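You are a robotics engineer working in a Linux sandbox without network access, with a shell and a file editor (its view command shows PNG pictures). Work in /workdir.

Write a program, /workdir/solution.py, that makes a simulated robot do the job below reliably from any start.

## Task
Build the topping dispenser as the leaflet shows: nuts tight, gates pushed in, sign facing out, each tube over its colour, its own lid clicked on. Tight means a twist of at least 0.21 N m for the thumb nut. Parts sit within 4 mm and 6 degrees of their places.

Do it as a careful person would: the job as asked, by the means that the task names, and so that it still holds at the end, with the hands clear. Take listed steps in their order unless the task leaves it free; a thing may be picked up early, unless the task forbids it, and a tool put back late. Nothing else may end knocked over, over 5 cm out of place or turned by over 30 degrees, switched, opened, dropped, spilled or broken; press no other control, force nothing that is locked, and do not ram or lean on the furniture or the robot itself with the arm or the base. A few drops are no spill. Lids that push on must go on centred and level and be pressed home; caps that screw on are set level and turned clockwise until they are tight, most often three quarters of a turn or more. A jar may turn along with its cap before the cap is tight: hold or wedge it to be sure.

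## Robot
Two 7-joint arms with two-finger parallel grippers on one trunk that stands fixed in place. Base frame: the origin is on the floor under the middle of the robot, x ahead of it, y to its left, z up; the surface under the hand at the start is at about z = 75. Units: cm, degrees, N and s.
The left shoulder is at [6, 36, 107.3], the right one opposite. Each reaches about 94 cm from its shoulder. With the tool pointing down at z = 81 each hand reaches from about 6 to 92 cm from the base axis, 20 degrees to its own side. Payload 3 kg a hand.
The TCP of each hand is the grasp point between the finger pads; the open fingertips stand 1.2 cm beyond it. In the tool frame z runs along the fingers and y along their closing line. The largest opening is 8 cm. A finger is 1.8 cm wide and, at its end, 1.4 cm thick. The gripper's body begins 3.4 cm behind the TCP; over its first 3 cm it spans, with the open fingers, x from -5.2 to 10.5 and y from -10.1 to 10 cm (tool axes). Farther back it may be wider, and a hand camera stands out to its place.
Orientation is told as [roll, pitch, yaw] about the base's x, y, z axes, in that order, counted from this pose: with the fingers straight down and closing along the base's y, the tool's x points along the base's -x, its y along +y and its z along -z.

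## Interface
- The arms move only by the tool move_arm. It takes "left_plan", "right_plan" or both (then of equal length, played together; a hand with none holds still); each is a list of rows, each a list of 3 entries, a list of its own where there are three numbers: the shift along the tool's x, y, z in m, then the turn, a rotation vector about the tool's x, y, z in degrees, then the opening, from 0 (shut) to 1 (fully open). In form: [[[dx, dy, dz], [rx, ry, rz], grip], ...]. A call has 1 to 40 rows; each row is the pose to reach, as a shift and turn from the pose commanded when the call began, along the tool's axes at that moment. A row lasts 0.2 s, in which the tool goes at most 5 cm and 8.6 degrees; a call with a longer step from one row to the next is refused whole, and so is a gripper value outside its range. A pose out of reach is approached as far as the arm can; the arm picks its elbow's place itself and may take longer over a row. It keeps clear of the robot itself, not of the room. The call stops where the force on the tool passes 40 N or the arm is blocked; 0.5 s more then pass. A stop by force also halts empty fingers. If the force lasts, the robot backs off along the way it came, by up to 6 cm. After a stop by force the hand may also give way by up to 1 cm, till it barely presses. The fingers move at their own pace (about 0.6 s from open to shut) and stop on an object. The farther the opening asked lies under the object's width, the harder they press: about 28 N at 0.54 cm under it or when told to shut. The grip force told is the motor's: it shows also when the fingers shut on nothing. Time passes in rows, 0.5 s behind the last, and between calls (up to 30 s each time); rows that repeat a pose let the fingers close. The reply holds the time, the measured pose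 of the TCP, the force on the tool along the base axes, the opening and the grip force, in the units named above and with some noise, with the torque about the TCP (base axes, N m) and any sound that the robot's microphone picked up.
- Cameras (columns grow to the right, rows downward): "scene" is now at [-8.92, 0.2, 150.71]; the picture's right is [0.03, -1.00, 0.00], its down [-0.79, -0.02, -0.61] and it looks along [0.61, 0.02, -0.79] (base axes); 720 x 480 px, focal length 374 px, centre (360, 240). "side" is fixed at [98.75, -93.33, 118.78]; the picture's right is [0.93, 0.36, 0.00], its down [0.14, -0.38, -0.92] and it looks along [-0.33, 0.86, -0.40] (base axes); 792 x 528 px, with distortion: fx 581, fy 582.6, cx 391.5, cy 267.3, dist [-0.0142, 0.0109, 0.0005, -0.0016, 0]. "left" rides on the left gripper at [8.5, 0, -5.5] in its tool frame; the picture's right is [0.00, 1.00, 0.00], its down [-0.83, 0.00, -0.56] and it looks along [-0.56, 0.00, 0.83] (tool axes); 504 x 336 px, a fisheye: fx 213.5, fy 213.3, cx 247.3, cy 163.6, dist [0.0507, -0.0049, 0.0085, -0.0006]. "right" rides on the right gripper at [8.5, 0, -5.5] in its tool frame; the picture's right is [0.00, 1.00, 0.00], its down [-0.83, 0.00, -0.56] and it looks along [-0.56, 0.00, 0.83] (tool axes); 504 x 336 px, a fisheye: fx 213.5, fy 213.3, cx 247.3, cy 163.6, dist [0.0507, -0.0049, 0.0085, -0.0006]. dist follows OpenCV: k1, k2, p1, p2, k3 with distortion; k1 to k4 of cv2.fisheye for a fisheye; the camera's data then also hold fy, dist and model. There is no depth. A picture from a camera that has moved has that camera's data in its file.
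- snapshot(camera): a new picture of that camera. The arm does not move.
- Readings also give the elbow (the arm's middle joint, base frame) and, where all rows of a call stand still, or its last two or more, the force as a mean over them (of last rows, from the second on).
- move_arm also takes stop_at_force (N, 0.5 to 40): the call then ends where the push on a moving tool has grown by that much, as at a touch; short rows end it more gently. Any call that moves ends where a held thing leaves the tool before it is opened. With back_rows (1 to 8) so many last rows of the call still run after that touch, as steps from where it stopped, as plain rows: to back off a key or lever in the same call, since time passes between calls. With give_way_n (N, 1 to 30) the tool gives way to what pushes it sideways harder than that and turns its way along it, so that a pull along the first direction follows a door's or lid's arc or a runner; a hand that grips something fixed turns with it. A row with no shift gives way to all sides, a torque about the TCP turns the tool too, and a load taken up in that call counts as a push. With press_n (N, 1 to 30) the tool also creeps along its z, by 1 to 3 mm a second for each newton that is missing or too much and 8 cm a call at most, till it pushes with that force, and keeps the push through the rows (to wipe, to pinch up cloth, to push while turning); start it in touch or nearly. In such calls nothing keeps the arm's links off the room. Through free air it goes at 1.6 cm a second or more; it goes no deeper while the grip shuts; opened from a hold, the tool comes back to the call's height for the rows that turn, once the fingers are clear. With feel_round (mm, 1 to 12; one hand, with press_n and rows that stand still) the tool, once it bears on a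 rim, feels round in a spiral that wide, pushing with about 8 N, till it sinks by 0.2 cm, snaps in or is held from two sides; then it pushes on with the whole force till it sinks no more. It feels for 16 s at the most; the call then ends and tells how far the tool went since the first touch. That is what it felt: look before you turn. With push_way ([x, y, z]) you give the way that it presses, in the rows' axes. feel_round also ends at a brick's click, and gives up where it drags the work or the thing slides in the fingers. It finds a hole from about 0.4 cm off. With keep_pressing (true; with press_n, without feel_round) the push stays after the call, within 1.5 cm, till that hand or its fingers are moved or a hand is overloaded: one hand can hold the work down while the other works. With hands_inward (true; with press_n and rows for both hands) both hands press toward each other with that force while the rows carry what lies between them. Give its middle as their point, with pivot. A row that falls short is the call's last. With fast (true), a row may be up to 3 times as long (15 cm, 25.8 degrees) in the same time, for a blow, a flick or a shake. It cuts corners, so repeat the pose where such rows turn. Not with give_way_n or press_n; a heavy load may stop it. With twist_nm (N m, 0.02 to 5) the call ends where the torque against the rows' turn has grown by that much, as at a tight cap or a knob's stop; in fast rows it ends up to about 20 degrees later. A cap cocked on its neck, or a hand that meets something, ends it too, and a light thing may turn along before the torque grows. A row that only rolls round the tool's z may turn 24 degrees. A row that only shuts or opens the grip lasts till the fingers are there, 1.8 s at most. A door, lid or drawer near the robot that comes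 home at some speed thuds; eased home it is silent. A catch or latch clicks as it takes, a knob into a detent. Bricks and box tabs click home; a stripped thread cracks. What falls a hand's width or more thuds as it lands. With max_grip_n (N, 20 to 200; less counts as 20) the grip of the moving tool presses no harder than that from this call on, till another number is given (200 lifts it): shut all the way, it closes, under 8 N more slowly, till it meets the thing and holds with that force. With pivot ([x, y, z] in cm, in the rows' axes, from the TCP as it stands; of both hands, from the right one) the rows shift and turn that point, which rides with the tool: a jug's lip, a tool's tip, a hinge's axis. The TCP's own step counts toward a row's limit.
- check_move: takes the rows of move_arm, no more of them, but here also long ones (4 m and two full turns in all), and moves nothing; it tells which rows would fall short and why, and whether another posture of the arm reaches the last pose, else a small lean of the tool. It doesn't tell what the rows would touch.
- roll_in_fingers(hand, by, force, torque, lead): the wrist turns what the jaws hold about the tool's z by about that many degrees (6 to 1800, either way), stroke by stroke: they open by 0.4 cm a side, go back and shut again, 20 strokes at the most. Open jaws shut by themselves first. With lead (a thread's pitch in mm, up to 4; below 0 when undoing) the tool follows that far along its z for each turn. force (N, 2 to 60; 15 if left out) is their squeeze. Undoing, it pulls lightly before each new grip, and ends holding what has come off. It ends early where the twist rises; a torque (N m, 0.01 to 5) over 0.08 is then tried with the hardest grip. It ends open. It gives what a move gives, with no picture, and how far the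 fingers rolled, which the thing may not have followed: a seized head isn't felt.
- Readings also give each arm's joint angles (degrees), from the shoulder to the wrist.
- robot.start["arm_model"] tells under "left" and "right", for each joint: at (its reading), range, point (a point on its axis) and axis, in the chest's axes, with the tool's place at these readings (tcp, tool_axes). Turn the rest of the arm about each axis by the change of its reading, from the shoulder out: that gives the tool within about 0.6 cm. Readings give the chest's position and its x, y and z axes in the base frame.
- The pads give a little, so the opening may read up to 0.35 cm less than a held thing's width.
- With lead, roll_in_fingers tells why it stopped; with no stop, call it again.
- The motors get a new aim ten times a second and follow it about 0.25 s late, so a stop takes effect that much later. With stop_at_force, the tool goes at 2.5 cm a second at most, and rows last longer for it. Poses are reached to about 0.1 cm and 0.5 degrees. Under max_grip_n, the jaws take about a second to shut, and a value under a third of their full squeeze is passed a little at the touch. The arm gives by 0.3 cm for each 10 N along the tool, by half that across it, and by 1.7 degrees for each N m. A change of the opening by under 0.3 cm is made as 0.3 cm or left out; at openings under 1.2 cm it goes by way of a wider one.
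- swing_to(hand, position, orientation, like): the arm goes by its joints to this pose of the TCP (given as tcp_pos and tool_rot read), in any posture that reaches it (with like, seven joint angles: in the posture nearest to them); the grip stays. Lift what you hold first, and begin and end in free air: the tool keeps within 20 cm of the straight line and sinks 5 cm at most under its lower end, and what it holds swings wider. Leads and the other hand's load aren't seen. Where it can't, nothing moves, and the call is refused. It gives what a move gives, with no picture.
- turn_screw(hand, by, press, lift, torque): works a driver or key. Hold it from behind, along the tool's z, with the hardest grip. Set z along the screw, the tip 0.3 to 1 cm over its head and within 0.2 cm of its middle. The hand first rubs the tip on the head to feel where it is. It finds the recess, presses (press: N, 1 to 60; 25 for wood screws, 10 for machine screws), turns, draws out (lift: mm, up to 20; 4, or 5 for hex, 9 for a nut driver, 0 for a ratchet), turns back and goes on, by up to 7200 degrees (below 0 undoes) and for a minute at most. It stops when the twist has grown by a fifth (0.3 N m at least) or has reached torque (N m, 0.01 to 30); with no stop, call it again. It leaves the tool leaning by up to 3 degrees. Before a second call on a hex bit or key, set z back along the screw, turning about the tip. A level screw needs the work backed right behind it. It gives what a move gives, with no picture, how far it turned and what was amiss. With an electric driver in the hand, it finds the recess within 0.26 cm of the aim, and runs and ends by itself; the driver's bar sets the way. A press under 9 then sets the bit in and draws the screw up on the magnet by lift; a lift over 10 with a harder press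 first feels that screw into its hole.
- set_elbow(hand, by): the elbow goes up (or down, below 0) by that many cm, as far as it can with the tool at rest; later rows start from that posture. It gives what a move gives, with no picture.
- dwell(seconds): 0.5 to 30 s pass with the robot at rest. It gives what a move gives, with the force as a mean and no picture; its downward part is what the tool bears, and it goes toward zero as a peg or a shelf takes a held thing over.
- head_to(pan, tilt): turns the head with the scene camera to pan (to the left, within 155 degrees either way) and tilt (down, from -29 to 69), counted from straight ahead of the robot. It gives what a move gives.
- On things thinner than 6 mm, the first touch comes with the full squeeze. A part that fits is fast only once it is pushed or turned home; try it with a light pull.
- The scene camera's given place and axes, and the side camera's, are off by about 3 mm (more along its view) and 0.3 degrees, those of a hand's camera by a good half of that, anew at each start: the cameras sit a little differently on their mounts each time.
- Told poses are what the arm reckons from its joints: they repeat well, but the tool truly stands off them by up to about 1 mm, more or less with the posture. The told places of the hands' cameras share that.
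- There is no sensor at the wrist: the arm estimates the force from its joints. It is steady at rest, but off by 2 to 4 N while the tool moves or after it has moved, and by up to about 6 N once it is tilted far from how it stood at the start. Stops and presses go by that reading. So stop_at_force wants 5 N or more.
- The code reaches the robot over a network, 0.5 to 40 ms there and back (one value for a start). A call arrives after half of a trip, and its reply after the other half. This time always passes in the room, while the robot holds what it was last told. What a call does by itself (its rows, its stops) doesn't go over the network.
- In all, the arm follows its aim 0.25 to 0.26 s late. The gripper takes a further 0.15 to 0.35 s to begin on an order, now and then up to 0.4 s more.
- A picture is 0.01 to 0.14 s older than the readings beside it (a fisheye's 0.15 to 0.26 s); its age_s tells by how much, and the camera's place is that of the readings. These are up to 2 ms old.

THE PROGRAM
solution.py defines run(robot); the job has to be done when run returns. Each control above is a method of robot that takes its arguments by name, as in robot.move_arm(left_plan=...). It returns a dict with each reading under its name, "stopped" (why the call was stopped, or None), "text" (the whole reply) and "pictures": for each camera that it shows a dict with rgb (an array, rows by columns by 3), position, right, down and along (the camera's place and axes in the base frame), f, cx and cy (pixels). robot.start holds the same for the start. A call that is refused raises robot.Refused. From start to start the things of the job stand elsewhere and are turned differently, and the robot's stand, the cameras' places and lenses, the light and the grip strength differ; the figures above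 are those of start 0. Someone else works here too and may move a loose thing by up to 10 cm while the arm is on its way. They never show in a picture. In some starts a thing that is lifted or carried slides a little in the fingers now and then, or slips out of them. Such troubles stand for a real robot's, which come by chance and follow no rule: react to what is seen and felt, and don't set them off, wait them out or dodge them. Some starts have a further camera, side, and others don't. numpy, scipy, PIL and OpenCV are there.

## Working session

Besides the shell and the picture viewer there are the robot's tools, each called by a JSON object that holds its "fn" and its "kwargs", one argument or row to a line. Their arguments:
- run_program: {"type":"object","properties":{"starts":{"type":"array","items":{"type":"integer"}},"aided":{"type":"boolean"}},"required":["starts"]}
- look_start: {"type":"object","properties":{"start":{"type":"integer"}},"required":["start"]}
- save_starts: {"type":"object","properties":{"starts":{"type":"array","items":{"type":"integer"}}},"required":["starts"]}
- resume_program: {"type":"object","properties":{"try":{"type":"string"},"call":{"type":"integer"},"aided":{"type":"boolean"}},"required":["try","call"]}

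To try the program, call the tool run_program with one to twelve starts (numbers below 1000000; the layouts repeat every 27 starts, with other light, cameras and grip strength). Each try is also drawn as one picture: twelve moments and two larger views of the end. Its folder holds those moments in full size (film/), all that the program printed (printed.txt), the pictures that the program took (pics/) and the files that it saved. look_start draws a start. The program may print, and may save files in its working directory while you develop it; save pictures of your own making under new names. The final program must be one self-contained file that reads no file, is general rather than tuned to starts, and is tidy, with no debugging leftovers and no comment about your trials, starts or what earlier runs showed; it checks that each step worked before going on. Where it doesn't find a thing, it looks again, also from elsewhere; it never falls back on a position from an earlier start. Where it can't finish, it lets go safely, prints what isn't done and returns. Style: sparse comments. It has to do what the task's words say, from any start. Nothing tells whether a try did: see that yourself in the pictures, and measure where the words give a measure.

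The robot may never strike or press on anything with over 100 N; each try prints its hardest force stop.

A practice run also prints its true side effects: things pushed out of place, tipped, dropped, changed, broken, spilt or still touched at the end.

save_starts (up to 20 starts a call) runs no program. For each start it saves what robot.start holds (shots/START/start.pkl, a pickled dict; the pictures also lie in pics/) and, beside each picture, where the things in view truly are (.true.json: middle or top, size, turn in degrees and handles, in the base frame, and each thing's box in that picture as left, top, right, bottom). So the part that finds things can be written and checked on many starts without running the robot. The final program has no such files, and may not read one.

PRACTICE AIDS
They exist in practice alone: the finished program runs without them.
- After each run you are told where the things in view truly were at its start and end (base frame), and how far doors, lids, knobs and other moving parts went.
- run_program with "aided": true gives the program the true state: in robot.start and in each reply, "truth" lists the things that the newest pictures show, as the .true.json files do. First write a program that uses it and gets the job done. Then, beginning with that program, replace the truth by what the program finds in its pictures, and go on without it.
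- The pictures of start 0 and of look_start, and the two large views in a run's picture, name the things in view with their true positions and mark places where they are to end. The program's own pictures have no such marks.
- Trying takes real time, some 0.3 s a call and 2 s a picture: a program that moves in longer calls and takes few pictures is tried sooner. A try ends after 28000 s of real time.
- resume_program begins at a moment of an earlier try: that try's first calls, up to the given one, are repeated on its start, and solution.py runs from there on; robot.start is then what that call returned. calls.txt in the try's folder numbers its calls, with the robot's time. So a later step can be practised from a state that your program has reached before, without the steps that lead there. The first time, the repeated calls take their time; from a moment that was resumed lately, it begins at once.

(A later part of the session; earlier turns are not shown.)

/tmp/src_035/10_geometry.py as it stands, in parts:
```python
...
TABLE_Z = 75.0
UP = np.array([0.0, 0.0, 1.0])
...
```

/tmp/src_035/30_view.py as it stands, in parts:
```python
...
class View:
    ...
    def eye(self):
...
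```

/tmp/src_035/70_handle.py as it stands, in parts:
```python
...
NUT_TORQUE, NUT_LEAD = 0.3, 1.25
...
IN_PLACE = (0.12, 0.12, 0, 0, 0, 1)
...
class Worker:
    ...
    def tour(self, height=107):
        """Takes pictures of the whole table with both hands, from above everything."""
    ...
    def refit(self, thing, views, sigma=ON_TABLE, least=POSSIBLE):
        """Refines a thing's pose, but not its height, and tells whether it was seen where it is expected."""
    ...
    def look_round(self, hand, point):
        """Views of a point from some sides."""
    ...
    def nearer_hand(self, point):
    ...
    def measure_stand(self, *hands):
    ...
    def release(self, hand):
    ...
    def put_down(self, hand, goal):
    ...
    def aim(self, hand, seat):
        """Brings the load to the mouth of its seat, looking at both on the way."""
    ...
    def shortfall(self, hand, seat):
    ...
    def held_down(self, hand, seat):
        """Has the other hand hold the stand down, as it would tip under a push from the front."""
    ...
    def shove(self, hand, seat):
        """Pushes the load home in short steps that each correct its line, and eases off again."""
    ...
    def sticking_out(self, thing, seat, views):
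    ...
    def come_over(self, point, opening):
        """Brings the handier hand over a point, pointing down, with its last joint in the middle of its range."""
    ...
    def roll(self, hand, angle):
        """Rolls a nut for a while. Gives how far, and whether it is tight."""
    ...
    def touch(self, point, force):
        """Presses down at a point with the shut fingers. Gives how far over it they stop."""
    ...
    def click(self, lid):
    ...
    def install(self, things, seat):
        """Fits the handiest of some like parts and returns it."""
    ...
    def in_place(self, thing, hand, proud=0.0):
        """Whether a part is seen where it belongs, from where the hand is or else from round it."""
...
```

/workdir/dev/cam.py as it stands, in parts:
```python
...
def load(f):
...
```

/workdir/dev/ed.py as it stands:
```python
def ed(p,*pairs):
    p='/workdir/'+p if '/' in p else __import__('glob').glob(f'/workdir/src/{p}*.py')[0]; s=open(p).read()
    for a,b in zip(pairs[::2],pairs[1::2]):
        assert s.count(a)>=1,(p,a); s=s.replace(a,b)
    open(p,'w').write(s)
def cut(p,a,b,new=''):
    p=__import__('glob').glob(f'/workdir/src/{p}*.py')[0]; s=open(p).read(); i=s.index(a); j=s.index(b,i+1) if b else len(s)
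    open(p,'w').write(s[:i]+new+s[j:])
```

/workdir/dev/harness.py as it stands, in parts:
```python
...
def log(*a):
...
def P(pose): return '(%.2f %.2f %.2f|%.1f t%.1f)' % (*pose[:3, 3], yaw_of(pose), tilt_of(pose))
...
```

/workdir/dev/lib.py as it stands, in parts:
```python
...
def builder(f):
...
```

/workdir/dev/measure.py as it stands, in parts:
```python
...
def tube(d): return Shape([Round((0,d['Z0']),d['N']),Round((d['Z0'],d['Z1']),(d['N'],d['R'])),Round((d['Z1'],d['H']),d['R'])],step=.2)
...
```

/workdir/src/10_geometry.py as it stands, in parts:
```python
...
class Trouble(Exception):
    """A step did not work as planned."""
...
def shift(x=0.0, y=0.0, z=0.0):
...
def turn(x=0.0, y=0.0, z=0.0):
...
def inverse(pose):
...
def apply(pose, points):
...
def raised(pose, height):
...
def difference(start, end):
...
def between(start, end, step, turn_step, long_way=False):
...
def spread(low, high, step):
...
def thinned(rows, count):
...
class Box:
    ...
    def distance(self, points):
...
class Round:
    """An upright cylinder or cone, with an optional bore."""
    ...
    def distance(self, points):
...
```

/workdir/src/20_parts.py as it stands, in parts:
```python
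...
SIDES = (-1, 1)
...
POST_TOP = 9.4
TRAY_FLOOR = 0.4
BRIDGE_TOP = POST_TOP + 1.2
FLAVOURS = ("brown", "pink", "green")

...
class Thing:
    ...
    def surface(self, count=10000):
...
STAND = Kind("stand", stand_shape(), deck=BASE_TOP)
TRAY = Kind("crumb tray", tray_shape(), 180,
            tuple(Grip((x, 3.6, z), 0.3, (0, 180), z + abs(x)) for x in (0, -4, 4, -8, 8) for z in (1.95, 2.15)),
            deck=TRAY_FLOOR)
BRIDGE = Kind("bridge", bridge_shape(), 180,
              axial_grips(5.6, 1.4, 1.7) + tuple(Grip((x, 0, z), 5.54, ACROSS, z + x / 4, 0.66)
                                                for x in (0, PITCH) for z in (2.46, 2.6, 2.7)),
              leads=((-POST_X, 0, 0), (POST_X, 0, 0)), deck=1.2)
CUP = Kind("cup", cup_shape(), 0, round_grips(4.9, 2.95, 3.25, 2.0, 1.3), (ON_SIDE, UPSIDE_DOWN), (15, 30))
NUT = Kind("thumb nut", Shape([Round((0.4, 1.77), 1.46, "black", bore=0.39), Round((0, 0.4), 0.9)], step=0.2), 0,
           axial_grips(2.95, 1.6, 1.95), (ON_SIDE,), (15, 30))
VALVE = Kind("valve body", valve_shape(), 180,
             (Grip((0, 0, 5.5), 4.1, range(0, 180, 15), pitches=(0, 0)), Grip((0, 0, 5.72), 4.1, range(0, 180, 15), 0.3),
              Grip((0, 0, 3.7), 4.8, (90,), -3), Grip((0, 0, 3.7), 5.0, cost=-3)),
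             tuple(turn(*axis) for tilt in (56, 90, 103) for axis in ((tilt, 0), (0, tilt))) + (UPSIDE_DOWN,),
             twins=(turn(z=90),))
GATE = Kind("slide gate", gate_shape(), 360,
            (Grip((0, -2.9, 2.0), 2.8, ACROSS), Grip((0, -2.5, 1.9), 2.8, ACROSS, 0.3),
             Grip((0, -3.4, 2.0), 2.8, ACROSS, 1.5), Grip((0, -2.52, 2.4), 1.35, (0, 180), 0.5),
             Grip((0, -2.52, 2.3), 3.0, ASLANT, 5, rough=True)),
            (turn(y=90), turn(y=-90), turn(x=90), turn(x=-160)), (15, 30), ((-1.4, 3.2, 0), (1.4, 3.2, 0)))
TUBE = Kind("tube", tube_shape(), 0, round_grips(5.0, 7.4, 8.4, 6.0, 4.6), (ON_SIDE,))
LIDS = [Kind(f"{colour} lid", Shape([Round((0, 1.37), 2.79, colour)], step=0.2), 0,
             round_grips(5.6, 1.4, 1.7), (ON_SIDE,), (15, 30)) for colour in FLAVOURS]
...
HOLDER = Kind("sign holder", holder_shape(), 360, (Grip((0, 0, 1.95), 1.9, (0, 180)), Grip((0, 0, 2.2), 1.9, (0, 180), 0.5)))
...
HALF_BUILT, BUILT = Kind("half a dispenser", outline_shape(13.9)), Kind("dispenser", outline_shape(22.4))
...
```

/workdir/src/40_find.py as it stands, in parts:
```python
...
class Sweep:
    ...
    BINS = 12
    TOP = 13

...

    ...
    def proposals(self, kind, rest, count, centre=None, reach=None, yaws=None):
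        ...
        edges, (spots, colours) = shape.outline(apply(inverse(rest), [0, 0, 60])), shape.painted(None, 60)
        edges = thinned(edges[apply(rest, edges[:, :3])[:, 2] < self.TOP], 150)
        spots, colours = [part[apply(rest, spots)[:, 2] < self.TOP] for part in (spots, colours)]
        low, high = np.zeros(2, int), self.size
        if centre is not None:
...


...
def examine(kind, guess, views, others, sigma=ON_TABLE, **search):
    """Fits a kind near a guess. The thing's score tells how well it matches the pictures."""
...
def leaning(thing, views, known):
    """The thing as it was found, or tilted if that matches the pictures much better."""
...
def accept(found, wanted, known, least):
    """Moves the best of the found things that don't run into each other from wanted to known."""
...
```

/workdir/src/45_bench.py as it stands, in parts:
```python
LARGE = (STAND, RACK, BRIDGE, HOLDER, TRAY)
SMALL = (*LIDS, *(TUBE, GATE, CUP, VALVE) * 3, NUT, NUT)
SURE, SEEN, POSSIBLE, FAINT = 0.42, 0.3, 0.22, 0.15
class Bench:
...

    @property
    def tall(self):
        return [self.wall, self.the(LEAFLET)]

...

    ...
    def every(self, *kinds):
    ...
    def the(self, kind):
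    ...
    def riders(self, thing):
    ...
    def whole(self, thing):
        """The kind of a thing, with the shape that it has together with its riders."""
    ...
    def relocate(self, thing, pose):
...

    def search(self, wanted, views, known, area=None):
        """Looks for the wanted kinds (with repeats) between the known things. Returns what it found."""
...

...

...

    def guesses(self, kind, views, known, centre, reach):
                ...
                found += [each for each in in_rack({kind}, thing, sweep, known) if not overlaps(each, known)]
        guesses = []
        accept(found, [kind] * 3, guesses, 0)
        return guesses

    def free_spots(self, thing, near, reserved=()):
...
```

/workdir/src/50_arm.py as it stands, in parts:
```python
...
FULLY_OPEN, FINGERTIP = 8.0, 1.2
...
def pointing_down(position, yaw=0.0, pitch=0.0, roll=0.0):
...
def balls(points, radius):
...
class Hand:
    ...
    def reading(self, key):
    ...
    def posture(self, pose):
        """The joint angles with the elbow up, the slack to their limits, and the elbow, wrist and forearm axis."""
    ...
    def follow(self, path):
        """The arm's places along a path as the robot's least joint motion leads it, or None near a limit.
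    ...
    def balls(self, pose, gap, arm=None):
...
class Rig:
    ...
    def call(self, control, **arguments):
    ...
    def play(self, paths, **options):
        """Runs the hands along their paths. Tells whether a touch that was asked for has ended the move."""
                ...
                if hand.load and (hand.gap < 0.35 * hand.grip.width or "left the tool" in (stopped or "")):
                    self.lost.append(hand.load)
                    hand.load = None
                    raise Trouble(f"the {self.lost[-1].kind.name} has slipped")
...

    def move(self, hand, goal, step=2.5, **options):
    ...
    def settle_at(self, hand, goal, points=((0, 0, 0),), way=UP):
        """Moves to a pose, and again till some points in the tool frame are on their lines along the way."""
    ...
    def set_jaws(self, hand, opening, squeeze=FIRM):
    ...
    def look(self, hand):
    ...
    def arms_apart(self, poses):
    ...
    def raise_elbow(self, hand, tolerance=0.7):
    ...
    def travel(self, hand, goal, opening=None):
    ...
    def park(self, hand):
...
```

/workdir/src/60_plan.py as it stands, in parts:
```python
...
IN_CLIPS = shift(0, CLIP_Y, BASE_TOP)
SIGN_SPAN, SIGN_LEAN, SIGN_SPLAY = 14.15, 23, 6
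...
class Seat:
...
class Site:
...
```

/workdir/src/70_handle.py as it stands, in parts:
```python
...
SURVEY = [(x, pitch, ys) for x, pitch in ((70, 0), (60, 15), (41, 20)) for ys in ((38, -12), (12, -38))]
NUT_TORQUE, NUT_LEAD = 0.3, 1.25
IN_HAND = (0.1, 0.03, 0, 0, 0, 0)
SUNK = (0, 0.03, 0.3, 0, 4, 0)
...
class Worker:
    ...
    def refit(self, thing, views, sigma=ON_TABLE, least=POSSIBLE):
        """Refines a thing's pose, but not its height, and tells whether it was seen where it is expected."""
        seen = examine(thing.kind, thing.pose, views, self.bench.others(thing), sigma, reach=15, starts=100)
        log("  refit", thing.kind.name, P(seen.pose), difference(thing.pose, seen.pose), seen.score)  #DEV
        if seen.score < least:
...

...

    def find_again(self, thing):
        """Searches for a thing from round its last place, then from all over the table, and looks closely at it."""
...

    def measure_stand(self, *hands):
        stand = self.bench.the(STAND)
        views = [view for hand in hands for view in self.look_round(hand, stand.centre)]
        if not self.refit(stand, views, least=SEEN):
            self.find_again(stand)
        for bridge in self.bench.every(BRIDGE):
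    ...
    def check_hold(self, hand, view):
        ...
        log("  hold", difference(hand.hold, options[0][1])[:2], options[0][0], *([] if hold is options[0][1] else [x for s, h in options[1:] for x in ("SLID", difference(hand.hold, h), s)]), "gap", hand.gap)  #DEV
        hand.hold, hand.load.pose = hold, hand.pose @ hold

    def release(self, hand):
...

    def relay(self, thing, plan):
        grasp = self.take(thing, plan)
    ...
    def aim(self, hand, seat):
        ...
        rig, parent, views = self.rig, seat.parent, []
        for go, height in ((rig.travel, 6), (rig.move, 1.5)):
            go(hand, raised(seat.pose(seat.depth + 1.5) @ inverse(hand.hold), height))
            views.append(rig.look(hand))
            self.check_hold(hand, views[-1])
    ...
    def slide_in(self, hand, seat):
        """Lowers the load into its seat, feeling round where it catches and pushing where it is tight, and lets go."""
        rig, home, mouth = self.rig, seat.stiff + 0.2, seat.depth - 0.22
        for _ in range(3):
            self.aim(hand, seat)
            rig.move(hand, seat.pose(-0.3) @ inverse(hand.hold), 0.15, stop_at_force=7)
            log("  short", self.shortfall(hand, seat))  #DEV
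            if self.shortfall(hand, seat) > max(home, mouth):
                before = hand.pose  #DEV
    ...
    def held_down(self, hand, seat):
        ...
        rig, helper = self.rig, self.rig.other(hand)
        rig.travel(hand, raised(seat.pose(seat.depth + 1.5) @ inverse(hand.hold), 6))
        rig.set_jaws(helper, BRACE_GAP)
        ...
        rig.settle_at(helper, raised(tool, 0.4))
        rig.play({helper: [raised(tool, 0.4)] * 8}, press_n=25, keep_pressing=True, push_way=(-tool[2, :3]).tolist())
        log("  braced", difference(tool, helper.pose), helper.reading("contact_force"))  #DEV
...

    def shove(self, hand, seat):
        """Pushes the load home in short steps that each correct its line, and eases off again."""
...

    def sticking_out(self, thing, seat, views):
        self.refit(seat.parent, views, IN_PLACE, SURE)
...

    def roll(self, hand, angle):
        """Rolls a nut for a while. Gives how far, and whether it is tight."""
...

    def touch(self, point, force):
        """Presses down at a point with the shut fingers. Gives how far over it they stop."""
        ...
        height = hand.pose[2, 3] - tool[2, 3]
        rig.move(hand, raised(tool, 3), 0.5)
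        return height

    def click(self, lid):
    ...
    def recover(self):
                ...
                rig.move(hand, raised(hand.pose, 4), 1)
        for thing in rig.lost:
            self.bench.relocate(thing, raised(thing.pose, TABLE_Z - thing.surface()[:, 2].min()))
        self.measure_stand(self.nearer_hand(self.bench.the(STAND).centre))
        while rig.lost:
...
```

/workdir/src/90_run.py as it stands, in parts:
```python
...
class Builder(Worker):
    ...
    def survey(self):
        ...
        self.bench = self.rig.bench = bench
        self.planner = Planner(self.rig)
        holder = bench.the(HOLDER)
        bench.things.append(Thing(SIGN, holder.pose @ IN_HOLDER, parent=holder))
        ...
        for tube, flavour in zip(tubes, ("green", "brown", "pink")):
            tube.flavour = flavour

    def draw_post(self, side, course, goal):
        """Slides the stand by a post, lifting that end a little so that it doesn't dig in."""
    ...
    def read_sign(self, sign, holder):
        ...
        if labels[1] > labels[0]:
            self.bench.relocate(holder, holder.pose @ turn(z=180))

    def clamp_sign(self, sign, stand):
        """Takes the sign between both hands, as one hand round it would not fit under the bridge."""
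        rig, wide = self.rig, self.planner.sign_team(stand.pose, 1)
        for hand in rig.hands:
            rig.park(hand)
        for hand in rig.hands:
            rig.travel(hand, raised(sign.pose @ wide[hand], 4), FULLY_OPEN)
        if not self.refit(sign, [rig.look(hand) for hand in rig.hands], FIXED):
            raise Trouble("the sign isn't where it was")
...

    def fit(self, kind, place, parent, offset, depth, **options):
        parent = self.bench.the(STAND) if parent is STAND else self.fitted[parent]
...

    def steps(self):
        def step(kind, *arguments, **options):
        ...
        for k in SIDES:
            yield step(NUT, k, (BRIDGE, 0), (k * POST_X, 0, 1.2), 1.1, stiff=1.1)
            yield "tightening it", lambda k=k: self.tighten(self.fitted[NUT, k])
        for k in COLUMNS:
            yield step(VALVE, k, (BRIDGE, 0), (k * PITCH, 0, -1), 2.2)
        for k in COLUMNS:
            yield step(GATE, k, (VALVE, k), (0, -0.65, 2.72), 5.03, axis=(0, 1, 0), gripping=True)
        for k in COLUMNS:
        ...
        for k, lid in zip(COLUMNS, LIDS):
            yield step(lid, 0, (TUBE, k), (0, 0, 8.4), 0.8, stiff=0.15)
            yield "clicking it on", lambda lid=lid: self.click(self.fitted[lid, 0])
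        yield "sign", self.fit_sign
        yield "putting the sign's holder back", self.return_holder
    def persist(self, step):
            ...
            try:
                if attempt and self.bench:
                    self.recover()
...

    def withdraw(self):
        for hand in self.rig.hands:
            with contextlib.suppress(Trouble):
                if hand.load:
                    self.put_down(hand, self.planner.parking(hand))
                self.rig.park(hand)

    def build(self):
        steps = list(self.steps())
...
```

```bash
cd /workdir && cat > dev/scores.py <<'EOF'
import re,sys,glob,collections,numpy as np
S=collections.defaultdict(list)
for f in sum([glob.glob(f'/workdir/runs/{p}*/log.txt') for p in sys.argv[1:]],[]):
    cur=None
    for l in open(f):
        m=re.search(r'\]  take (.*?) \(([-\d.]+) ([-\d.]+)',l)
        if m: cur=m[1]; name=cur; xy=np.array([float(m[2]),float(m[3])])
        if 'gripped' in l: cur=None
        m=re.search(r'refit (.*?) \(([-\d.]+) ([-\d.]+).* ([\d.]+)$',l)
        if m and cur==m[1] and np.hypot(*(xy-[float(m[2]),float(m[3])]))<3: S['take '+cur].append(float(m[4]))
        elif m and not cur and 'name' in dir(): S['other '+m[1]].append(float(m[4]))
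        if ' seated ' in l: S['seated '+name].append(float(l.split()[-1]))
        if 'sticks out' in l: S['sticks'].append(float(l.split()[-1]))
for k,v in sorted(S.items()): print('%-22s %3d'%(k,len(v)),sorted(v)[:6],'med %.2f'%np.median(v))
EOF
python dev/scores.py 034 035
```

```text
other bridge           112 [0.3, 0.3, 0.3, 0.31, 0.31, 0.34] med 0.59
other brown lid          9 [0.45, 0.54, 0.61, 0.62, 0.66, 0.66] med 0.66
other crumb tray        65 [0.49, 0.53, 0.54, 0.54, 0.54, 0.54] med 0.60
other cup               27 [0.52, 0.56, 0.58, 0.59, 0.59, 0.6] med 0.65
other green lid          9 [0.61, 0.66, 0.66, 0.69, 0.7, 0.72] med 0.70
other pink lid           9 [0.66, 0.69, 0.7, 0.71, 0.73, 0.73] med 0.73
other rack               9 [0.61, 0.64, 0.66, 0.69, 0.7, 0.71] med 0.70
other sign              12 [0.08, 0.08, 0.08, 0.08, 0.08, 0.09] med 0.18
other sign holder       23 [0.31, 0.32, 0.33, 0.34, 0.34, 0.34] med 0.43
other slide gate        27 [0.43, 0.49, 0.51, 0.51, 0.51, 0.51] med 0.56
other stand            113 [0.14, 0.15, 0.15, 0.15, 0.26, 0.28] med 0.53
other thumb nut         20 [0.47, 0.53, 0.55, 0.55, 0.55, 0.55] med 0.61
other tube              41 [0.0, 0.0, 0.37, 0.44, 0.44, 0.46] med 0.54
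other valve body        63 [0.21, 0.42, 0.46, 0.48, 0.49, 0.53] med 0.62
seated bridge            8 [0.59, 0.63, 0.64, 0.66, 0.7, 0.71] med 0.68
seated brown lid         2 [0.67, 0.68] med 0.68
seated crumb tray       10 [0.54, 0.57, 0.59, 0.6, 0.6, 0.6] med 0.60
seated cup              28 [0.57, 0.6, 0.6, 0.6, 0.61, 0.61] med 0.64
seated green lid         2 [0.66, 0.69] med 0.68
seated pink lid          2 [0.69, 0.73] med 0.71
seated slide gate       10 [0.36, 0.44, 0.51, 0.59, 0.59, 0.6] med 0.59
seated thumb nut        15 [0.12, 0.19, 0.6, 0.6, 0.61, 0.62] med 0.63
seated tube              8 [0.26, 0.55, 0.57, 0.57, 0.58, 0.58] med 0.57
seated valve body       14 [0.51, 0.54, 0.56, 0.59, 0.62, 0.62] med 0.62
sticks                  11 [0.32, 0.33, 0.44, 0.5, 0.55, 0.55] med 0.55
take bridge             22 [0.48, 0.49, 0.51, 0.53, 0.53, 0.57] med 0.60
take brown lid           8 [0.36, 0.58, 0.59, 0.59, 0.6, 0.66] med 0.59
take crumb tray         26 [0.14, 0.51, 0.53, 0.55, 0.57, 0.58] med 0.63
take cup                66 [0.37, 0.5, 0.51, 0.52, 0.52, 0.52] med 0.66
take green lid           6 [0.62, 0.64, 0.65, 0.69, 0.72, 0.73] med 0.67
take pink lid            8 [0.67, 0.67, 0.69, 0.7, 0.7, 0.71] med 0.70
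take sign holder         4 [0.35, 0.38, 0.48, 0.52] med 0.43
take slide gate         52 [0.0, 0.5, 0.53, 0.56, 0.57, 0.58] med 0.66
take thumb nut          40 [0.49, 0.51, 0.52, 0.54, 0.55, 0.57] med 0.65
take tube               19 [0.13, 0.43, 0.46, 0.46, 0.5, 0.5] med 0.53
take valve body         53 [0.46, 0.52, 0.55, 0.57, 0.57, 0.57] med 0.61
```

```bash
cd /workdir && grep -E "refit (stand|valve|tube|bridge)|seated|sticks" runs/03[45]*/log.txt | awk '$NF<0.33' | sed 's/runs.//; s/.log.txt//' | tr -s ' ' | cut -c1-150
```

```text
034_start31:[200 365s] refit stand (51.28 10.60 75.00|122.1 t0.0) [0.19 0.85 0. 0. 0. 2.07] 0.26
034_start31:[513 1290s] refit tube (78.31 -39.54 75.65|0.1 t0.0) [ 0.06 -0.04 0. 0. 0. 0. ] 0.20
034_start31:[515 1292s] refit tube (78.23 -39.58 75.65|0.1 t0.0) [-0.02 -0.08 0. 0. 0. 0.02] 0.10
034_start31:[744 2369s] seated [ 0.06 -0.03 -0.13 -0.28 -0.01 -0. ] 0.26
034_start31:[747 2376s] refit tube (78.17 -39.42 75.65|0.1 t0.0) [-0.08 0.09 0. 0. 0. 0.01] 0.13
035_start54:[97 439s] refit tube (66.49 16.14 75.00|0.0 t0.0) [0. 0. 0. 0. 0. 0.] 0.00
035_start54:[97 439s] refit stand (69.61 4.12 75.00|166.2 t0.0) [ 0.01 -0.04 0. 0. 0. -0.05] 0.28
035_start54:[107 476s] refit tube (66.49 16.14 75.00|0.0 t0.0) [0. 0. 0. 0. 0. 0.] 0.00
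035_start62:[555 3254s] refit tube (75.36 29.17 75.00|0.0 t0.0) [-0.06 -0.02 0. 0. 0. 0. ] 0.00
035_start62:[619 3766s] refit tube (75.43 29.19 75.00|0.0 t0.0) [0. 0. 0. 0. 0. 0.] 0.00
035_start62:[621 3770s] refit tube (75.43 29.19 75.00|0.0 t0.0) [0. 0. 0. 0. 0. 0.] 0.00
035_start62:[898 5068s] refit bridge (62.39 6.82 84.40|91.7 t0.0) [-0.04 0.06 0. 0. 0. -0.14] 0.30
035_start62:[943 5216s] refit bridge (62.38 6.84 84.40|91.7 t0.0) [-0.02 0.05 0. 0. 0. -0.17] 0.30
035_start62:[989 5365s] refit bridge (62.42 6.85 84.40|91.8 t0.0) [ 0. 0.03 0. 0. 0. -0.11] 0.30
035_start62:[1039 5515s] refit bridge (62.38 6.87 84.40|91.7 t0.0) [-0.02 0.04 0. 0. 0. -0.18] 0.31
035_start62:[1086 5653s] refit bridge (62.39 6.83 84.40|91.7 t0.0) [-0.03 0.02 0. 0. 0. -0.03] 0.31
035_start64:[523 3659s] refit valve body (62.02 7.33 83.40|80.0 t0.0) [-0.32 -0.37 0. 0. 0. -0.48] 0.21
035_start64:[523 3660s] sticks out [-0.2 -1.27 0. 0. 0. -0.14] 0.32
035_start64:[541 3763s] refit stand (62.85 7.29 75.00|81.8 t0.0) [-0.39 -0.05 0. 0. 0. 1.46] 0.14
035_start64:[582 3882s] refit stand (62.66 7.26 75.00|84.0 t0.0) [-0.58 -0.08 0. 0. 0. 3.64] 0.15
035_start64:[622 3992s] refit stand (62.69 7.31 75.00|83.8 t0.0) [-0.55 -0.04 0. 0. 0. 3.4 ] 0.15
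035_start64:[660 4103s] refit stand (62.66 7.27 75.00|83.9 t0.0) [-0.59 -0.08 0. 0. 0. 3.53] 0.15
035_start67:[412 1872s] seated [ 0.02 -0.23 0.63 1.04 0.83 -0. ] 0.12
035_start67:[419 1891s] seated [-0.32 0.08 0.4 1.76 -0.9 0.01] 0.19
035_start73:[135 539s] refit stand (63.09 8.96 75.00|83.1 t0.0) [-0.17 0.32 0. 0. 0. -6.61] 0.09
035_start73:[172 667s] refit stand (62.80 8.45 75.00|79.2 t0.0) [ -0.45 -0.19 0. 0. 0. -10.59] 0.10
035_start73:[208 784s] refit stand (62.92 9.57 75.00|82.5 t0.0) [-0.33 0.93 0. 0. 0. -7.21] 0.09
035_start73:[249 908s] refit stand (62.71 9.24 75.00|83.6 t0.0) [-0.55 0.6 0. 0. 0. -6.12] 0.09
035_start73:[286 1034s] refit stand (62.52 8.50 75.00|89.1 t0.0) [-0.74 -0.14 0. 0. 0. -0.68] 0.08
```

```bash
cd /workdir && cat > /tmp/t.py <<'EOF'
exec(open('dev/lib.py').read())
B=builder('035_start57/state_08'); rig=B.rig
for h,p in((rig.hands[0],(61,-5,87.8)),(rig.hands[0],(45,25,87.8)),(rig.hands[0],(75,-5,87.8)),(rig.hands[1],(55,-20,87.8))):
    t=pointing_down(p); t=t@turn(z=h.side*(h.posture(t)[0][6]+45)); e=h.posture(t)[2][0]
    for a in(135,-135):
        arms=h.follow([t@turn(z=x) for x in np.linspace(0,a,8)]); print(h.name,p,a,arms[-1][0]-e if arms else None)
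EOF
python /tmp/t.py; grep -h -A3 "roll_in" runs/035_start54/log.txt | cut -c1-400 | head -12
```

```text
left (61, -5, 87.8) 135 [ 3.59  4.72 -0.91]
left (61, -5, 87.8) -135 [-3.49 -4.77 -0.91]
left (45, 25, 87.8) 135 [ 0.31 -0.   -0.05]
left (45, 25, 87.8) -135 [ 0.27 -0.15 -0.05]
left (75, -5, 87.8) 135 [ 0.74  1.19 -0.22]
left (75, -5, 87.8) -135 [-0.68 -1.2  -0.23]
right (55, -20, 87.8) 135 [-0.49  2.15 -0.17]
right (55, -20, 87.8) -135 [ 0.88 -2.05 -0.17]
[301 1304s]     roll_in_fingers {'hand': 'right', 'by': 1800, 'force': 20, 'lead': 1.25, 'torque': 0.3} right [65.4, -19.82, 88.04] F [-1.5, -0.7, 0.6] T [-0.03, 0.02, 0.16] gap 4.54 fingers rolled: 1080.0 | strokes: 7
[303 1311s]     set_elbow {'hand': 'right', 'by': 15} right [65.33, -19.78, 87.96] F [-0.7, 1.0, 0.0] T [-0.12, 0.06, 0.17] gap 4.54 right hand out of reach, approached as far as the arm can: row 1
[304 1492s]     roll_in_fingers {'hand': 'right', 'by': 1800, 'force': 20, 'lead': 1.25, 'torque': 0.3} right [65.41, -19.82, 87.8] F [-2.6, 0.0, -0.2] T [0.07, -0.04, 0.18] gap 4.54 fingers rolled: 990.0 | strokes: 7
[306 1498s]     set_elbow {'hand': 'right', 'by': 15} right [65.4, -19.86, 87.81] F [0.5, 0.2, -1.2] T [0.12, 0.24, -0.08] gap 4.54 right hand out of reach, approached as far as the arm can: row 1
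[307 1681s]     roll_in_fingers {'hand': 'right', 'by': 1800, 'force': 20, 'lead': 1.25, 'torque': 0.3} right [65.07, -19.97, 87.94] F [-1.7, -0.5, 1.4] T [0.29, 0.09, 0.14] gap 4.58 fingers rolled: 273.0 | strokes: 10
[308 1683s]     set_elbow {'hand': 'right', 'by': 15} right [65.07, -19.97, 87.94] F [-1.8, -0.5, 1.5] T [0.29, 0.1, 0.14] gap 4.58 right hand out of reach, approached as far as the arm can: row 1
[308 1683s]    elbow [ -6.66  23.39 -17.54] [ 79.9  74.  -82.2 108.3  78.2  78.1 119.9]
[308 1683s] TROUBLE a move wouldn't be safe for the arm
```

```bash
cd /workdir && cat > /tmp/e.py <<'EOF'
exec(open('/workdir/dev/ed.py').read())
ed('40','''        edges = thinned(edges[apply(rest, edges[:, :3])[:, 2] < self.TOP], 150)
        spots, colours = [part[apply(rest, spots)[:, 2] < self.TOP] for part in (spots, colours)]
''','''        top = apply(rest, shape.skin)[:, 2].min() + self.HEIGHT
        edges = thinned(edges[apply(rest, edges[:, :3])[:, 2] < top], 150)
        spots, colours = [part[apply(rest, spots)[:, 2] < top] for part in (spots, colours)]
''','    TOP = 13','    HEIGHT = 13')
ed('45','''        guesses = []
        accept(found, [kind] * 3, guesses, 0)
        return guesses
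''','''        return sorted(found, key=lambda thing: -thing.score)
''','''    def search(self''','''    def drop(self, thing):
        """Lowers a thing till it meets the table or another thing."""
        skin, others = thing.surface(300), self.others(thing, *self.riders(thing))
        depths = spread(0, skin[:, 2].min() - TABLE_Z, 0.2)
        met = (depth for depth in depths if any(other.distance(skin - depth * UP).min() < -0.1 for other in others))
        self.relocate(thing, raised(thing.pose, -next(met, depths[-1])))

    def search(self''')
ed('50','''                    self.lost.append(hand.load)
''','''                    self.bench.drop(hand.load)
                    self.lost.append(hand.load)
''')
ed('70',
'''        for hand in rig.hands:
            hand.opening = FULLY_OPEN
''','''        for hand in rig.hands:
            if self.bench:
                rig.park(hand)
            hand.opening = FULLY_OPEN
''',
'''        seen = examine(thing.kind, thing.pose, views, self.bench.others(thing), sigma, reach=15, starts=100)
''','''        kind, parts = thing.kind, [thing]
        if kind is HOLDER:
            kind, parts = self.bench.whole(thing), [thing, *self.bench.riders(thing)]
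        seen = examine(kind, thing.pose, views, self.bench.others(*parts), sigma, reach=15, starts=100)
''',
'least=SEEN):\n            self.find_again(thing)','least=np.clip(0.6 * thing.score, FAINT, SEEN)):\n            self.find_again(thing)',
'''        hand.hold, hand.load.pose = hold, hand.pose @ hold
''','''        hand.hold = hold
        self.bench.relocate(hand.load, hand.pose @ hold)
''',
'NUT_TORQUE, NUT_LEAD = 0.3, 1.25\n','NUT_TORQUE, NUT_LEAD, NUT_STROKE = 0.3, 1.25, 270\nSLOT_TRIES = ((0, 0, 0.4), (0, 0.12, 0.4), (0, -0.1, 0.4), (0.15, 0, 0.45), (-0.15, 0, 0.45), (0, 0, 0.8))  # x, z, lag\n',
'rig, home, mouth = self.rig, seat.stiff + 0.2, seat.depth - 0.22\n        for _ in range(3):\n','''rig, home, mouth = self.rig, max(seat.stiff + 0.2, seat.depth / 6), max(seat.depth - 0.22, 0.2)
        rig.travel(hand, seat.hover(hand))
        for _ in range(3):
''',
'> max(home, mouth):','> mouth:',
'''        for go, height in ((rig.travel, 6), (rig.move, 1.5)):
            go(hand, raised(seat.pose(seat.depth + 1.5) @ inverse(hand.hold), height))
''','''        for height in (6, 1.5):
            rig.move(hand, seat.hover(hand, height))
''',
'rig.travel(hand, raised(seat.pose(seat.depth + 1.5) @ inverse(hand.hold), 6))','rig.travel(hand, seat.hover(hand))',
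'press_n=25','press_n=30')
ed('60','''    @property
    def way(self):''','''    def hover(self, hand, height=6):
        return raised(self.pose(self.depth + 1.5) @ inverse(hand.hold), height)

    @property
    def way(self):''')
cut('70','    def find_again','    def measure_stand','''    def places_to_search(self, thing, kind, views, known):
        """A thing's last place, then likely places round it, then likely places all over the table."""
        places = [thing.centre]
        yield thing.centre
        for reach in (28, 150):
            if reach > 28:
                views += sum(self.tour(110).values(), [])
            guesses = self.bench.guesses(kind, views, known, thing.centre, reach)
            fresh = (guess.centre for guess in guesses if cdist([guess.centre], places).min() > 3)
            for place in itertools.islice(fresh, 3):
                places.append(place)
                yield place

    def find_again(self, thing):
        """Looks closely at the places where a thing may be, till it is seen for sure."""
        bench, views, visited = self.bench, [], []
        kind = bench.whole(thing)
        known = bench.others(thing, *bench.riders(thing), *self.rig.lost)
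        best = Thing(kind, thing.pose, 0)
        for place in self.places_to_search(thing, kind, views, known):
            if all(np.linalg.norm(place - other) > 10 for other in visited):
                visited.append(place)
                views += self.look_round(self.nearer_hand(place), place)
                self.check_neighbours(place, views[-3:], known)
            found = bench.guesses(kind, views, known, place, kind.shape.radius + 4)[:3]
            found.append(examine(kind, thing.pose, views, known, reach=15, starts=100))
            best = max([best] + [leaning(each, views, known) for each in found], key=lambda each: each.score)
            log("  searched", kind.name, place, [(P(each.pose), round(float(each.score), 2)) for each in found + [best]])  #DEV
            if best.score > SURE:
                break
        if best.score < (SEEN if np.linalg.norm(best.pose[:3, 3] - thing.pose[:3, 3]) > 0.5 else FAINT):
            raise Trouble(f"the {kind.name} can't be found")
        bench.relocate(thing, best.pose)
        thing.score = best.score

    def check_neighbours(self, place, views, known):
        """Takes the loose parts near a place that are no longer seen there from the known to the lost things."""
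        for other in self.bench.loose:
            if other in known and np.linalg.norm(other.centre - place) < 15 and not self.refit(other, views, least=SEEN):
                known.remove(other)
                self.rig.lost.insert(0, other)

''')
cut('70','    def shove','    def sticking_out','''    def shove(self, hand, seat, lag):
        """Pushes the load home in short steps that each correct its line, unless it lags at the mouth."""
        commanded, mouth, start = hand.pose, seat.depth - 0.6, self.shortfall(hand, seat)
        for short in np.r_[np.arange(start - 0.5, mouth - 0.5, -0.25), spread(-0.5, min(start, mouth - 0.3), 0.5)[-2::-1]]:
            goal = seat.pose(short) @ inverse(hand.hold)
            commanded = commanded @ inverse(hand.pose) @ goal
            if self.rig.move(hand, goal, 0.13, stop_at_force=25):
                commanded = hand.pose
                break
            log("  shove", short, difference(np.eye(4), inverse(seat.pose(short)) @ hand.load.pose)[:4], hand.reading("contact_force"), self.rig.other(hand).reading("contact_force"))  #DEV
            if hand.reading("contact_force") @ seat.way < -30 or self.shortfall(hand, seat) > max(short + lag, mouth):
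                break
        eased = seat.pose(max(self.shortfall(hand, seat) + 0.2, -0.2)) @ inverse(hand.hold)
        self.rig.move(hand, hand.pose @ inverse(commanded) @ eased, 0.3)

    def push_in(self, hand, seat):
        """Pushes the load into a slot that grips it and lets go. Takes hold again while it is seen to stick out."""
        rig, thing = self.rig, hand.load
        with self.held_down(hand, seat):
            for x, z, lag in SLOT_TRIES:
                slot = replace(seat, offset=seat.offset @ shift(x, 0, z))
                self.aim(hand, slot)
                self.shove(hand, slot, lag)
                if self.shortfall(hand, slot) < seat.depth - 1.5:
                    break
                rig.move(hand, slot.pose(seat.depth + 1.5) @ inverse(hand.hold), 0.2)
            else:
                raise Trouble(f"the {thing.kind.name} has missed its slot")
            for _ in range(3):
                self.release(hand)
                short = self.sticking_out(thing, seat, [rig.look(hand)])
                if short < 0.3:
                    return
                tool = seat.pose(short) @ inverse(hand.hold)
                rig.play({hand: between(hand.pose, raised(tool, 4), 1, 5) + between(raised(tool, 4), tool, 0.5, 5)})
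                rig.set_jaws(hand, 0)
                hand.load, thing.pose = thing, hand.pose @ hand.hold
                self.shove(hand, seat, lag)
            self.release(hand)

''')
cut('70','    def roll(','    def touch','''    def roll(self, hand, tool, angle):
        """Winds the wrist back and rolls a nut by one stroke, clear of the joint's limits. Tells whether it is tight."""
        rig, tool = self.rig, raised(tool, hand.pose[2, 3] - tool[2, 3])
        start = -hand.side * (hand.posture(hand.pose)[0][6] + 45)
        path = [tool @ turn(z=part) for part in np.linspace(start, -angle / 2, int(abs(start + angle / 2) / 8) + 2)]
        rig.play({hand: path + path[-1:]})
        rig.raise_elbow(hand, 2)
        reply = rig.call("roll_in_fingers", hand=hand.name, by=angle, force=20, lead=np.sign(angle) * NUT_LEAD,
                         torque=NUT_TORQUE if angle > 0 else 3 * NUT_TORQUE)
        log("  rolled", hand.reading("joint angles"))  #DEV
        hand.opening = hand.gap
        return "torque asked for" in (reply["stopped"] or "")

    def screw(self, nut, strokes):
        rig = self.rig
        hand, tool = self.come_over(apply(nut.pose, (0, 0, 2.65)), 4.6)
        rig.settle_at(hand, tool)
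        tight = any(self.roll(hand, tool, angle) for angle in strokes)
        rig.move(hand, raised(hand.pose, 9), 1.5)
        self.measure_stand(hand)
        return tight

    def tighten(self, nut):
        """Screws a nut down. One that stops short of the bridge is undone a little first."""
        for undoing in (0, 2):
            tight = self.screw(nut, [-NUT_STROKE] * undoing + [NUT_STROKE] * 14)
            if tight and self.touch(apply(nut.pose, (0, 0, NUT_HEIGHT)), 6) < 0.3:
                return
        raise Trouble("the thumb nut doesn't get tight on the bridge")

''')
ed('70','''        rig.move(hand, raised(tool, 3), 0.5)
        return height''','''        rig.move(hand, raised(tool, 3), 0.5)
        log("  touched", height)  #DEV
        return height''',
'''        for thing in rig.lost:
            self.bench.relocate(thing, raised(thing.pose, TABLE_Z - thing.surface()[:, 2].min()))
''','')
ed('20','TRAY_FLOOR = 0.4\n','TRAY_FLOOR = 0.4\nNUT_HEIGHT = 1.77\n','Round((0.4, 1.77), 1.46','Round((0.4, NUT_HEIGHT), 1.46')
ed('90',
'''        self.planner = Planner(self.rig)
        holder =''','''        for kind in (Counter(LARGE + SMALL) - Counter(thing.kind for thing in bench.things)).elements():
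            missing = Thing(kind, bench.table.pose)
            self.find_again(missing)
            bench.things.append(missing)
        holder =''',
'''            tube.flavour = flavour
''','''            tube.flavour = flavour
        self.planner = Planner(self.rig)
''',
'if attempt and self.bench:','if attempt and self.planner:',
'''            self.bench.relocate(holder, holder.pose @ turn(z=180))
''','''            self.bench.relocate(holder, holder.pose @ turn(z=180))
            self.holder_home = None if self.holder_home is None else self.holder_home @ turn(z=180)
        self.refit(sign, views, IN_PLACE, SURE)
''',
'(0, -0.65, 2.72)','(0, -0.65, 2.76)',
'''1.2), 1.1, stiff=1.1)
            yield "tightening it", lambda k=k: self.tighten(self.fitted[NUT, k])
''','''1.2), 1.12, self.tighten, stiff=1.1)
''',
'''0.8, stiff=0.15)
            yield "clicking it on", lambda lid=lid: self.click(self.fitted[lid, 0])
''','''0.8, self.click, stiff=0.15)
''')
cut('90','    def fit(self','    def steps','''    def fit(self, kind, place, parent, offset, depth, finish=None, **options):
        parent = self.bench.the(STAND) if parent is STAND else self.fitted[parent]
        seat, thing = Seat(parent, shift(*offset), depth, **options), self.fitted.get((kind, place))
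        if thing and not self.in_place(thing, self.nearer_hand(thing.centre), seat.stiff):
            del self.fitted[kind, place]
            thing.parent = None
            self.find_again(thing)
        if (kind, place) not in self.fitted:
            self.rig.heard = ""
            self.fitted[kind, place] = self.install([each for each in self.bench.every(kind) if not each.parent
                                                     and each.flavour in (None, FLAVOURS[place + 1])], seat)
        if finish:
            finish(self.fitted[kind, place])

''')
cut('90','    def withdraw','    def build','''    def withdraw(self):
        for hand, action in itertools.product(self.rig.hands, (self.set_aside, self.lower_load, self.rig.park)):
            with contextlib.suppress(Trouble):
                action(hand)

''')
ed('70','''    def relay(self''','''    def set_aside(self, hand):
        if hand.load:
            self.put_down(hand, self.planner.parking(hand))

    def lower_load(self, hand):
        """Lets the load down on whatever is under it."""
        if hand.load:
            self.rig.move(hand, raised(hand.pose, TABLE_Z - hand.load.surface()[:, 2].min()), 0.3, stop_at_force=6)
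            self.release(hand)

    def relay(self''','                self.put_down(hand, self.planner.parking(hand))\n            elif','                self.set_aside(hand)\n            elif')
EOF
python /tmp/e.py && python build.py && (NOSAVE=1 timeout 550 python dev/dry.py 13 & NOSAVE=1 timeout 550 python dev/dry.py 2; wait)
```

```text
2565 lines
2 ok calls 550 rows 3857 87s relay:1:bridge t3/6 s5/9 relay:11:body relay:12:gate relay:21:holder relay:22:holder !7:bridge-1.6 !8:bridge-1.6 !11:bridge-0.7 !21:green lid-0.1 !21:brown lid-0.2
13 ok calls 604 rows 4130 134s relay:1:bridge relay:1:lid relay:1:nut relay:1:lid relay:1:nut t5/4 s35/68 relay:1:tube relay:1:gate <20:True> <20:False> relay:21:holder relay:22:holder !7:bridge-1.6 !8:bridge-1.6 !9:bridge-0.4 !10:bridge-0.4 !12:valve body-0.1 !13:valve body-0.6 !14:valve body-0.1 !21:brown lid-0.1
```

```bash
cd /workdir && (timeout 550 python dev/dry.py 2 -v > /tmp/d2.txt; grep -n "HIT" /tmp/d2.txt | awk '{$1="";print}' | cut -c1-170 | sed -E 's/[0-9]+\.[0-9]+ \[/[/' | uniq -c | tail -32)
```

```text
      1  bridge -0.09 0.00 [('tighten', 373), ('touch', 382), ('move', 226)]
      1  bridge -0.39 0.00 [('tighten', 373), ('touch', 382), ('move', 226)]
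      1  bridge -0.69 0.00 [('tighten', 373), ('touch', 382), ('move', 226)]
      1  bridge -0.99 0.00 [('tighten', 373), ('touch', 382), ('move', 226)]
      1  bridge -1.29 0.00 [('tighten', 373), ('touch', 382), ('move', 226)]
      1  bridge -1.59 0.00 [('tighten', 373), ('touch', 382), ('move', 226)]
      1  bridge -0.14 0.00 [('tighten', 373), ('touch', 384), ('move', 226)]
      1  bridge -0.09 0.00 [('tighten', 373), ('touch', 382), ('move', 226)]
      1  bridge -0.39 0.00 [('tighten', 373), ('touch', 382), ('move', 226)]
      1  bridge -0.69 0.00 [('tighten', 373), ('touch', 382), ('move', 226)]
      1  bridge -0.99 0.00 [('tighten', 373), ('touch', 382), ('move', 226)]
      1  bridge -1.29 0.00 [('tighten', 373), ('touch', 382), ('move', 226)]
      1  bridge -1.59 0.00 [('tighten', 373), ('touch', 382), ('move', 226)]
      1  bridge -0.14 0.00 [('tighten', 373), ('touch', 384), ('move', 226)]
      1  bridge -0.27 0.00 [('install', 412), ('slide_in', 253), ('move', 226)]
      1  bridge -0.71 0.00 [('install', 412), ('slide_in', 253), ('move', 226)]
      1  green lid -0.07 6.00 [('carry', 242)]
      1  brown lid -0.20 6.00 [('carry', 242)]
```

```bash
cd /workdir && cat > /tmp/t.py <<'EOF'
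exec(open('dev/lib.py').read())
B=builder('dry/2_21'); rig=B.rig; pl=B.planner; st=B.bench.the(STAND).pose
def rep(st,T):
  for h,o in pl.sign_team(st).items():
    out=[]
    for z in(0,3,5):
        t=raised(st@IN_CLIPS@o,z); own=h.balls(t,8); d=np.array([x.distance(own[:,:3])-own[:,3] for x in T]); 
        out.append('hand %.1f arm %.1f(b%d)'%(d[:,:-18].min(),d[:,-18:].min(),d[:,-18:].min(0).argmin()))
    print(P(st),h.name,out,np.round(h.posture(t)[0]))
rep(st,B.bench.every(TUBE,*LIDS,BRIDGE,GATE))
for L in(0,4,9,13,16,20):
    B=builder('dry/%d_26'%L); pl=B.planner; rep(B.bench.the(STAND).pose,B.bench.every(TUBE,*LIDS,BRIDGE,GATE))
EOF
python /tmp/t.py
```

```text
(64.50 -0.00 75.00|90.0 t0.0) left ['hand 0.5 arm -0.1(b8)', 'hand 1.2 arm 1.5(b5)', 'hand 1.2 arm 1.6(b5)'] [  17.   55.    0.   64.    4.   83. -170.]
(64.50 -0.00 75.00|90.0 t0.0) right ['hand 0.5 arm -0.1(b8)', 'hand 1.2 arm 1.5(b4)', 'hand 1.2 arm 1.6(b4)'] [  17.   55.    0.   64.    4.   83. -170.]Traceback (most recent call last):
  File "/tmp/t.py", line 12, in <module>
    B=builder('dry/%d_26'%L); pl=B.planner; rep(B.bench.the(STAND).pose,B.bench.every(TUBE,*LIDS,BRIDGE,GATE))
  File "<string>", line 73, in builder
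FileNotFoundError: [Errno 2] No such file or directory: '/workdir/runs/dry/0_26.pkl'
```

```bash
cd /workdir && cat > /tmp/t.py <<'EOF'
exec(open('dev/lib.py').read())
B=builder('dry/2_21'); rig=B.rig; pl=B.planner; S=B.bench.the(STAND); T=B.bench.every(TUBE,*LIDS,BRIDGE,NUT)
for yaw in(90,110,120,-90,-110):
  for y in(-12,0,12):
    row=[]
    for x in np.arange(45,77,3):
        st=shift(x,y,75)@turn(z=yaw); B.bench.relocate(S,st)
        if pl.stand_slack(st)<.8: row.append('     -    '); continue
        own=np.vstack([h.balls(st@IN_CLIPS@o,8)[-12:] for h,o in pl.sign_team(st).items()])
        row.append('%4.1f/%4.1f%s'%(min((t.distance(own[:,:3])-own[:,3]).min() for t in T),(Thing(BUILT,st).distance(own[:,:3])-own[:,3]).min(),'*' if pl.stand_slack(st)>2 else ' '))
    print('%4d %3d'%(yaw,y),' '.join(row))
EOF
python /tmp/t.py
```

```text
  90 -12 -0.1/-0.3* -0.1/-0.3* -0.1/-0.3  -0.1/-0.3  -0.1/-0.3* -0.1/-0.3*      -          -          -          -          -    
  90   0 -0.1/-0.3* -0.1/-0.3* -0.1/-0.3* -0.1/-0.3* -0.1/-0.3* -0.1/-0.3* -0.1/-0.3* -0.1/-0.3       -          -          -    
  90  12 -0.1/-0.3* -0.1/-0.3* -0.1/-0.3  -0.1/-0.3  -0.1/-0.3* -0.1/-0.3*      -          -          -          -          -    
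 110 -12  0.4/-0.0   0.5/ 0.0   0.6/ 0.1   0.6/ 0.1*  0.7/ 0.2*  0.7/ 0.2   0.7/ 0.2       -          -          -          -    
 110   0  0.0/-0.2*  0.0/-0.2*  0.1/-0.2*  0.1/-0.2*  0.2/-0.2*  0.2/-0.1*      -          -          -          -          -    
 110  12 -0.1/-0.3* -0.1/-0.3* -0.1/-0.3* -0.1/-0.3*      -          -          -          -          -          -          -    
 120 -12  0.7/ 0.3   0.7/ 0.4   0.7/ 0.4       -          -          -          -          -          -          -          -    
 120   0  0.3/-0.1*  0.4/-0.0*  0.5/-0.0*  0.6/ 0.0*  0.6/ 0.0*      -          -          -          -          -          -    
 120  12 -0.0/-0.2*  0.0/-0.2*  0.1/-0.2*      -          -          -          -          -          -          -          -    
 -90 -12      -          -          -          -          -          -          -          -          -          -          -    
 -90   0      -          -          -          -          -          -          -          -          -          -          -    
 -90  12      -          -          -          -          -          -          -          -          -          -          -    
-110 -12      -          -          -          -          -          -          -          -          -          -          -    
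-110   0      -          -          -          -          -          -          -          -          -          -          -    
-110  12      -          -          -          -          -          -          -          -          -          -          -    
```

```bash
cd /workdir && cat > /tmp/t.py <<'EOF'
exec(open('dev/lib.py').read())
B=builder('dry/2_21'); rig=B.rig; pl=B.planner; S=B.bench.the(STAND); T=B.bench.every(TUBE,*LIDS,BRIDGE,NUT,GATE,STAND,VALVE,CUP,TRAY)
B.bench.relocate(S,shift(58,0,75)@turn(z=90)); st=S.pose
for SIGN_LEAN,SIGN_SPLAY in((23,6),(25,6),(27,6),(30,6),(23,9),(26,8),(26,3)):
    tm=pl.sign_team(st); h=rig.hands[0]; t=st@IN_CLIPS@tm[h]; own=h.balls(t,8)
    d={x.kind.name:0 for x in T}
    for n in d: d[n]=min((x.distance(own[:,:3])-own[:,3]).min() for x in T if x.kind.name==n)
    f=own[own[:,3]==0][:,:3]; loc=apply(inverse(st@IN_CLIPS),f); e=loc[np.abs(loc[:,0]).argmin()]
    n=sum(pl.stand_slack(shift(x,y,75)@turn(z=yaw))>2 for x in np.arange(45,77,1.5) for y in range(-24,25,4) for yaw in(60,70,80,90,100,110,120))
    print(SIGN_LEAN,SIGN_SPLAY,{k:round(float(v),2) for k,v in d.items() if v<2},'apart %.1f'%rig.arms_apart({h:st@IN_CLIPS@o for h,o in tm.items()}),'goals',n,'ball',apply(inverse(st),own[-10,:3]))
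    for z in(1.2,-.55): print('   pad',apply(tm[h],[(x,s*5.35,z) for x in(-.9,.9) for s in SIDES if abs(apply(tm[h],(0,s*5,0))[0])<12]).round(2).tolist())
EOF
python /tmp/t.py
```

```text
23 6 {'stand': 0.27, 'bridge': 0.52, 'crumb tray': 1.35, 'green lid': -0.1, 'slide gate': 1.48, 'tube': 0.65} apart 3.9 goals 463 ball [ 7.97 -4.44 27.61]
   pad [[8.96, 0.6, 2.0], [8.79, -1.05, 1.29]]
   pad [[8.89, -0.08, 3.61], [8.72, -1.73, 2.9]]
25 6 {'stand': 0.27, 'bridge': 0.72, 'crumb tray': 1.34, 'green lid': 0.28, 'slide gate': 1.67, 'tube': 1.03} apart 3.7 goals 439 ball [ 7.87 -5.25 27.63]
   pad [[8.97, 0.62, 2.04], [8.8, -1.0, 1.28]]
   pad [[8.89, -0.11, 3.63], [8.72, -1.73, 2.87]]
27 6 {'stand': 0.28, 'bridge': 0.93, 'crumb tray': 1.33, 'green lid': 0.72, 'slide gate': 1.88, 'tube': 1.46} apart 3.5 goals 410 ball [ 7.76 -6.07 27.62]
   pad [[8.97, 0.65, 2.09], [8.8, -0.95, 1.27]]
   pad [[8.89, -0.14, 3.65], [8.72, -1.74, 2.83]]
30 6 {'stand': 0.25, 'bridge': 1.24, 'crumb tray': 1.33, 'green lid': 1.45} apart 3.2 goals 374 ball [ 7.62 -7.29 27.55]
   pad [[8.97, 0.68, 2.16], [8.81, -0.87, 1.26]]
   pad [[8.88, -0.19, 3.68], [8.72, -1.74, 2.78]]
23 9 {'stand': 0.17, 'bridge': 0.46, 'crumb tray': 1.09, 'green lid': -0.26, 'slide gate': 1.1, 'tube': 0.49} apart 3.4 goals 425 ball [ 7.68 -4.27 27.52]
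   pad [[9.07, 0.87, 2.0], [8.81, -0.77, 1.29]]
   pad [[8.96, 0.19, 3.61], [8.7, -1.44, 2.9]]
26 8 {'stand': 0.18, 'bridge': 0.78, 'crumb tray': 1.16, 'green lid': 0.37, 'slide gate': 1.51, 'tube': 1.12} apart 3.2 goals 411 ball [ 7.58 -5.54 27.56]
   pad [[9.04, 0.82, 2.07], [8.81, -0.79, 1.28]]
   pad [[8.93, 0.06, 3.64], [8.71, -1.55, 2.85]]
26 3 {'stand': 0.36, 'bridge': 0.89, 'crumb tray': 1.59, 'green lid': 0.67, 'tube': 1.42} apart 4.3 goals 459 ball [ 8.17 -5.82 27.72]
   pad [[8.88, 0.36, 2.07], [8.79, -1.25, 1.28]]
   pad [[8.84, -0.4, 3.64], [8.75, -2.02, 2.85]]
```

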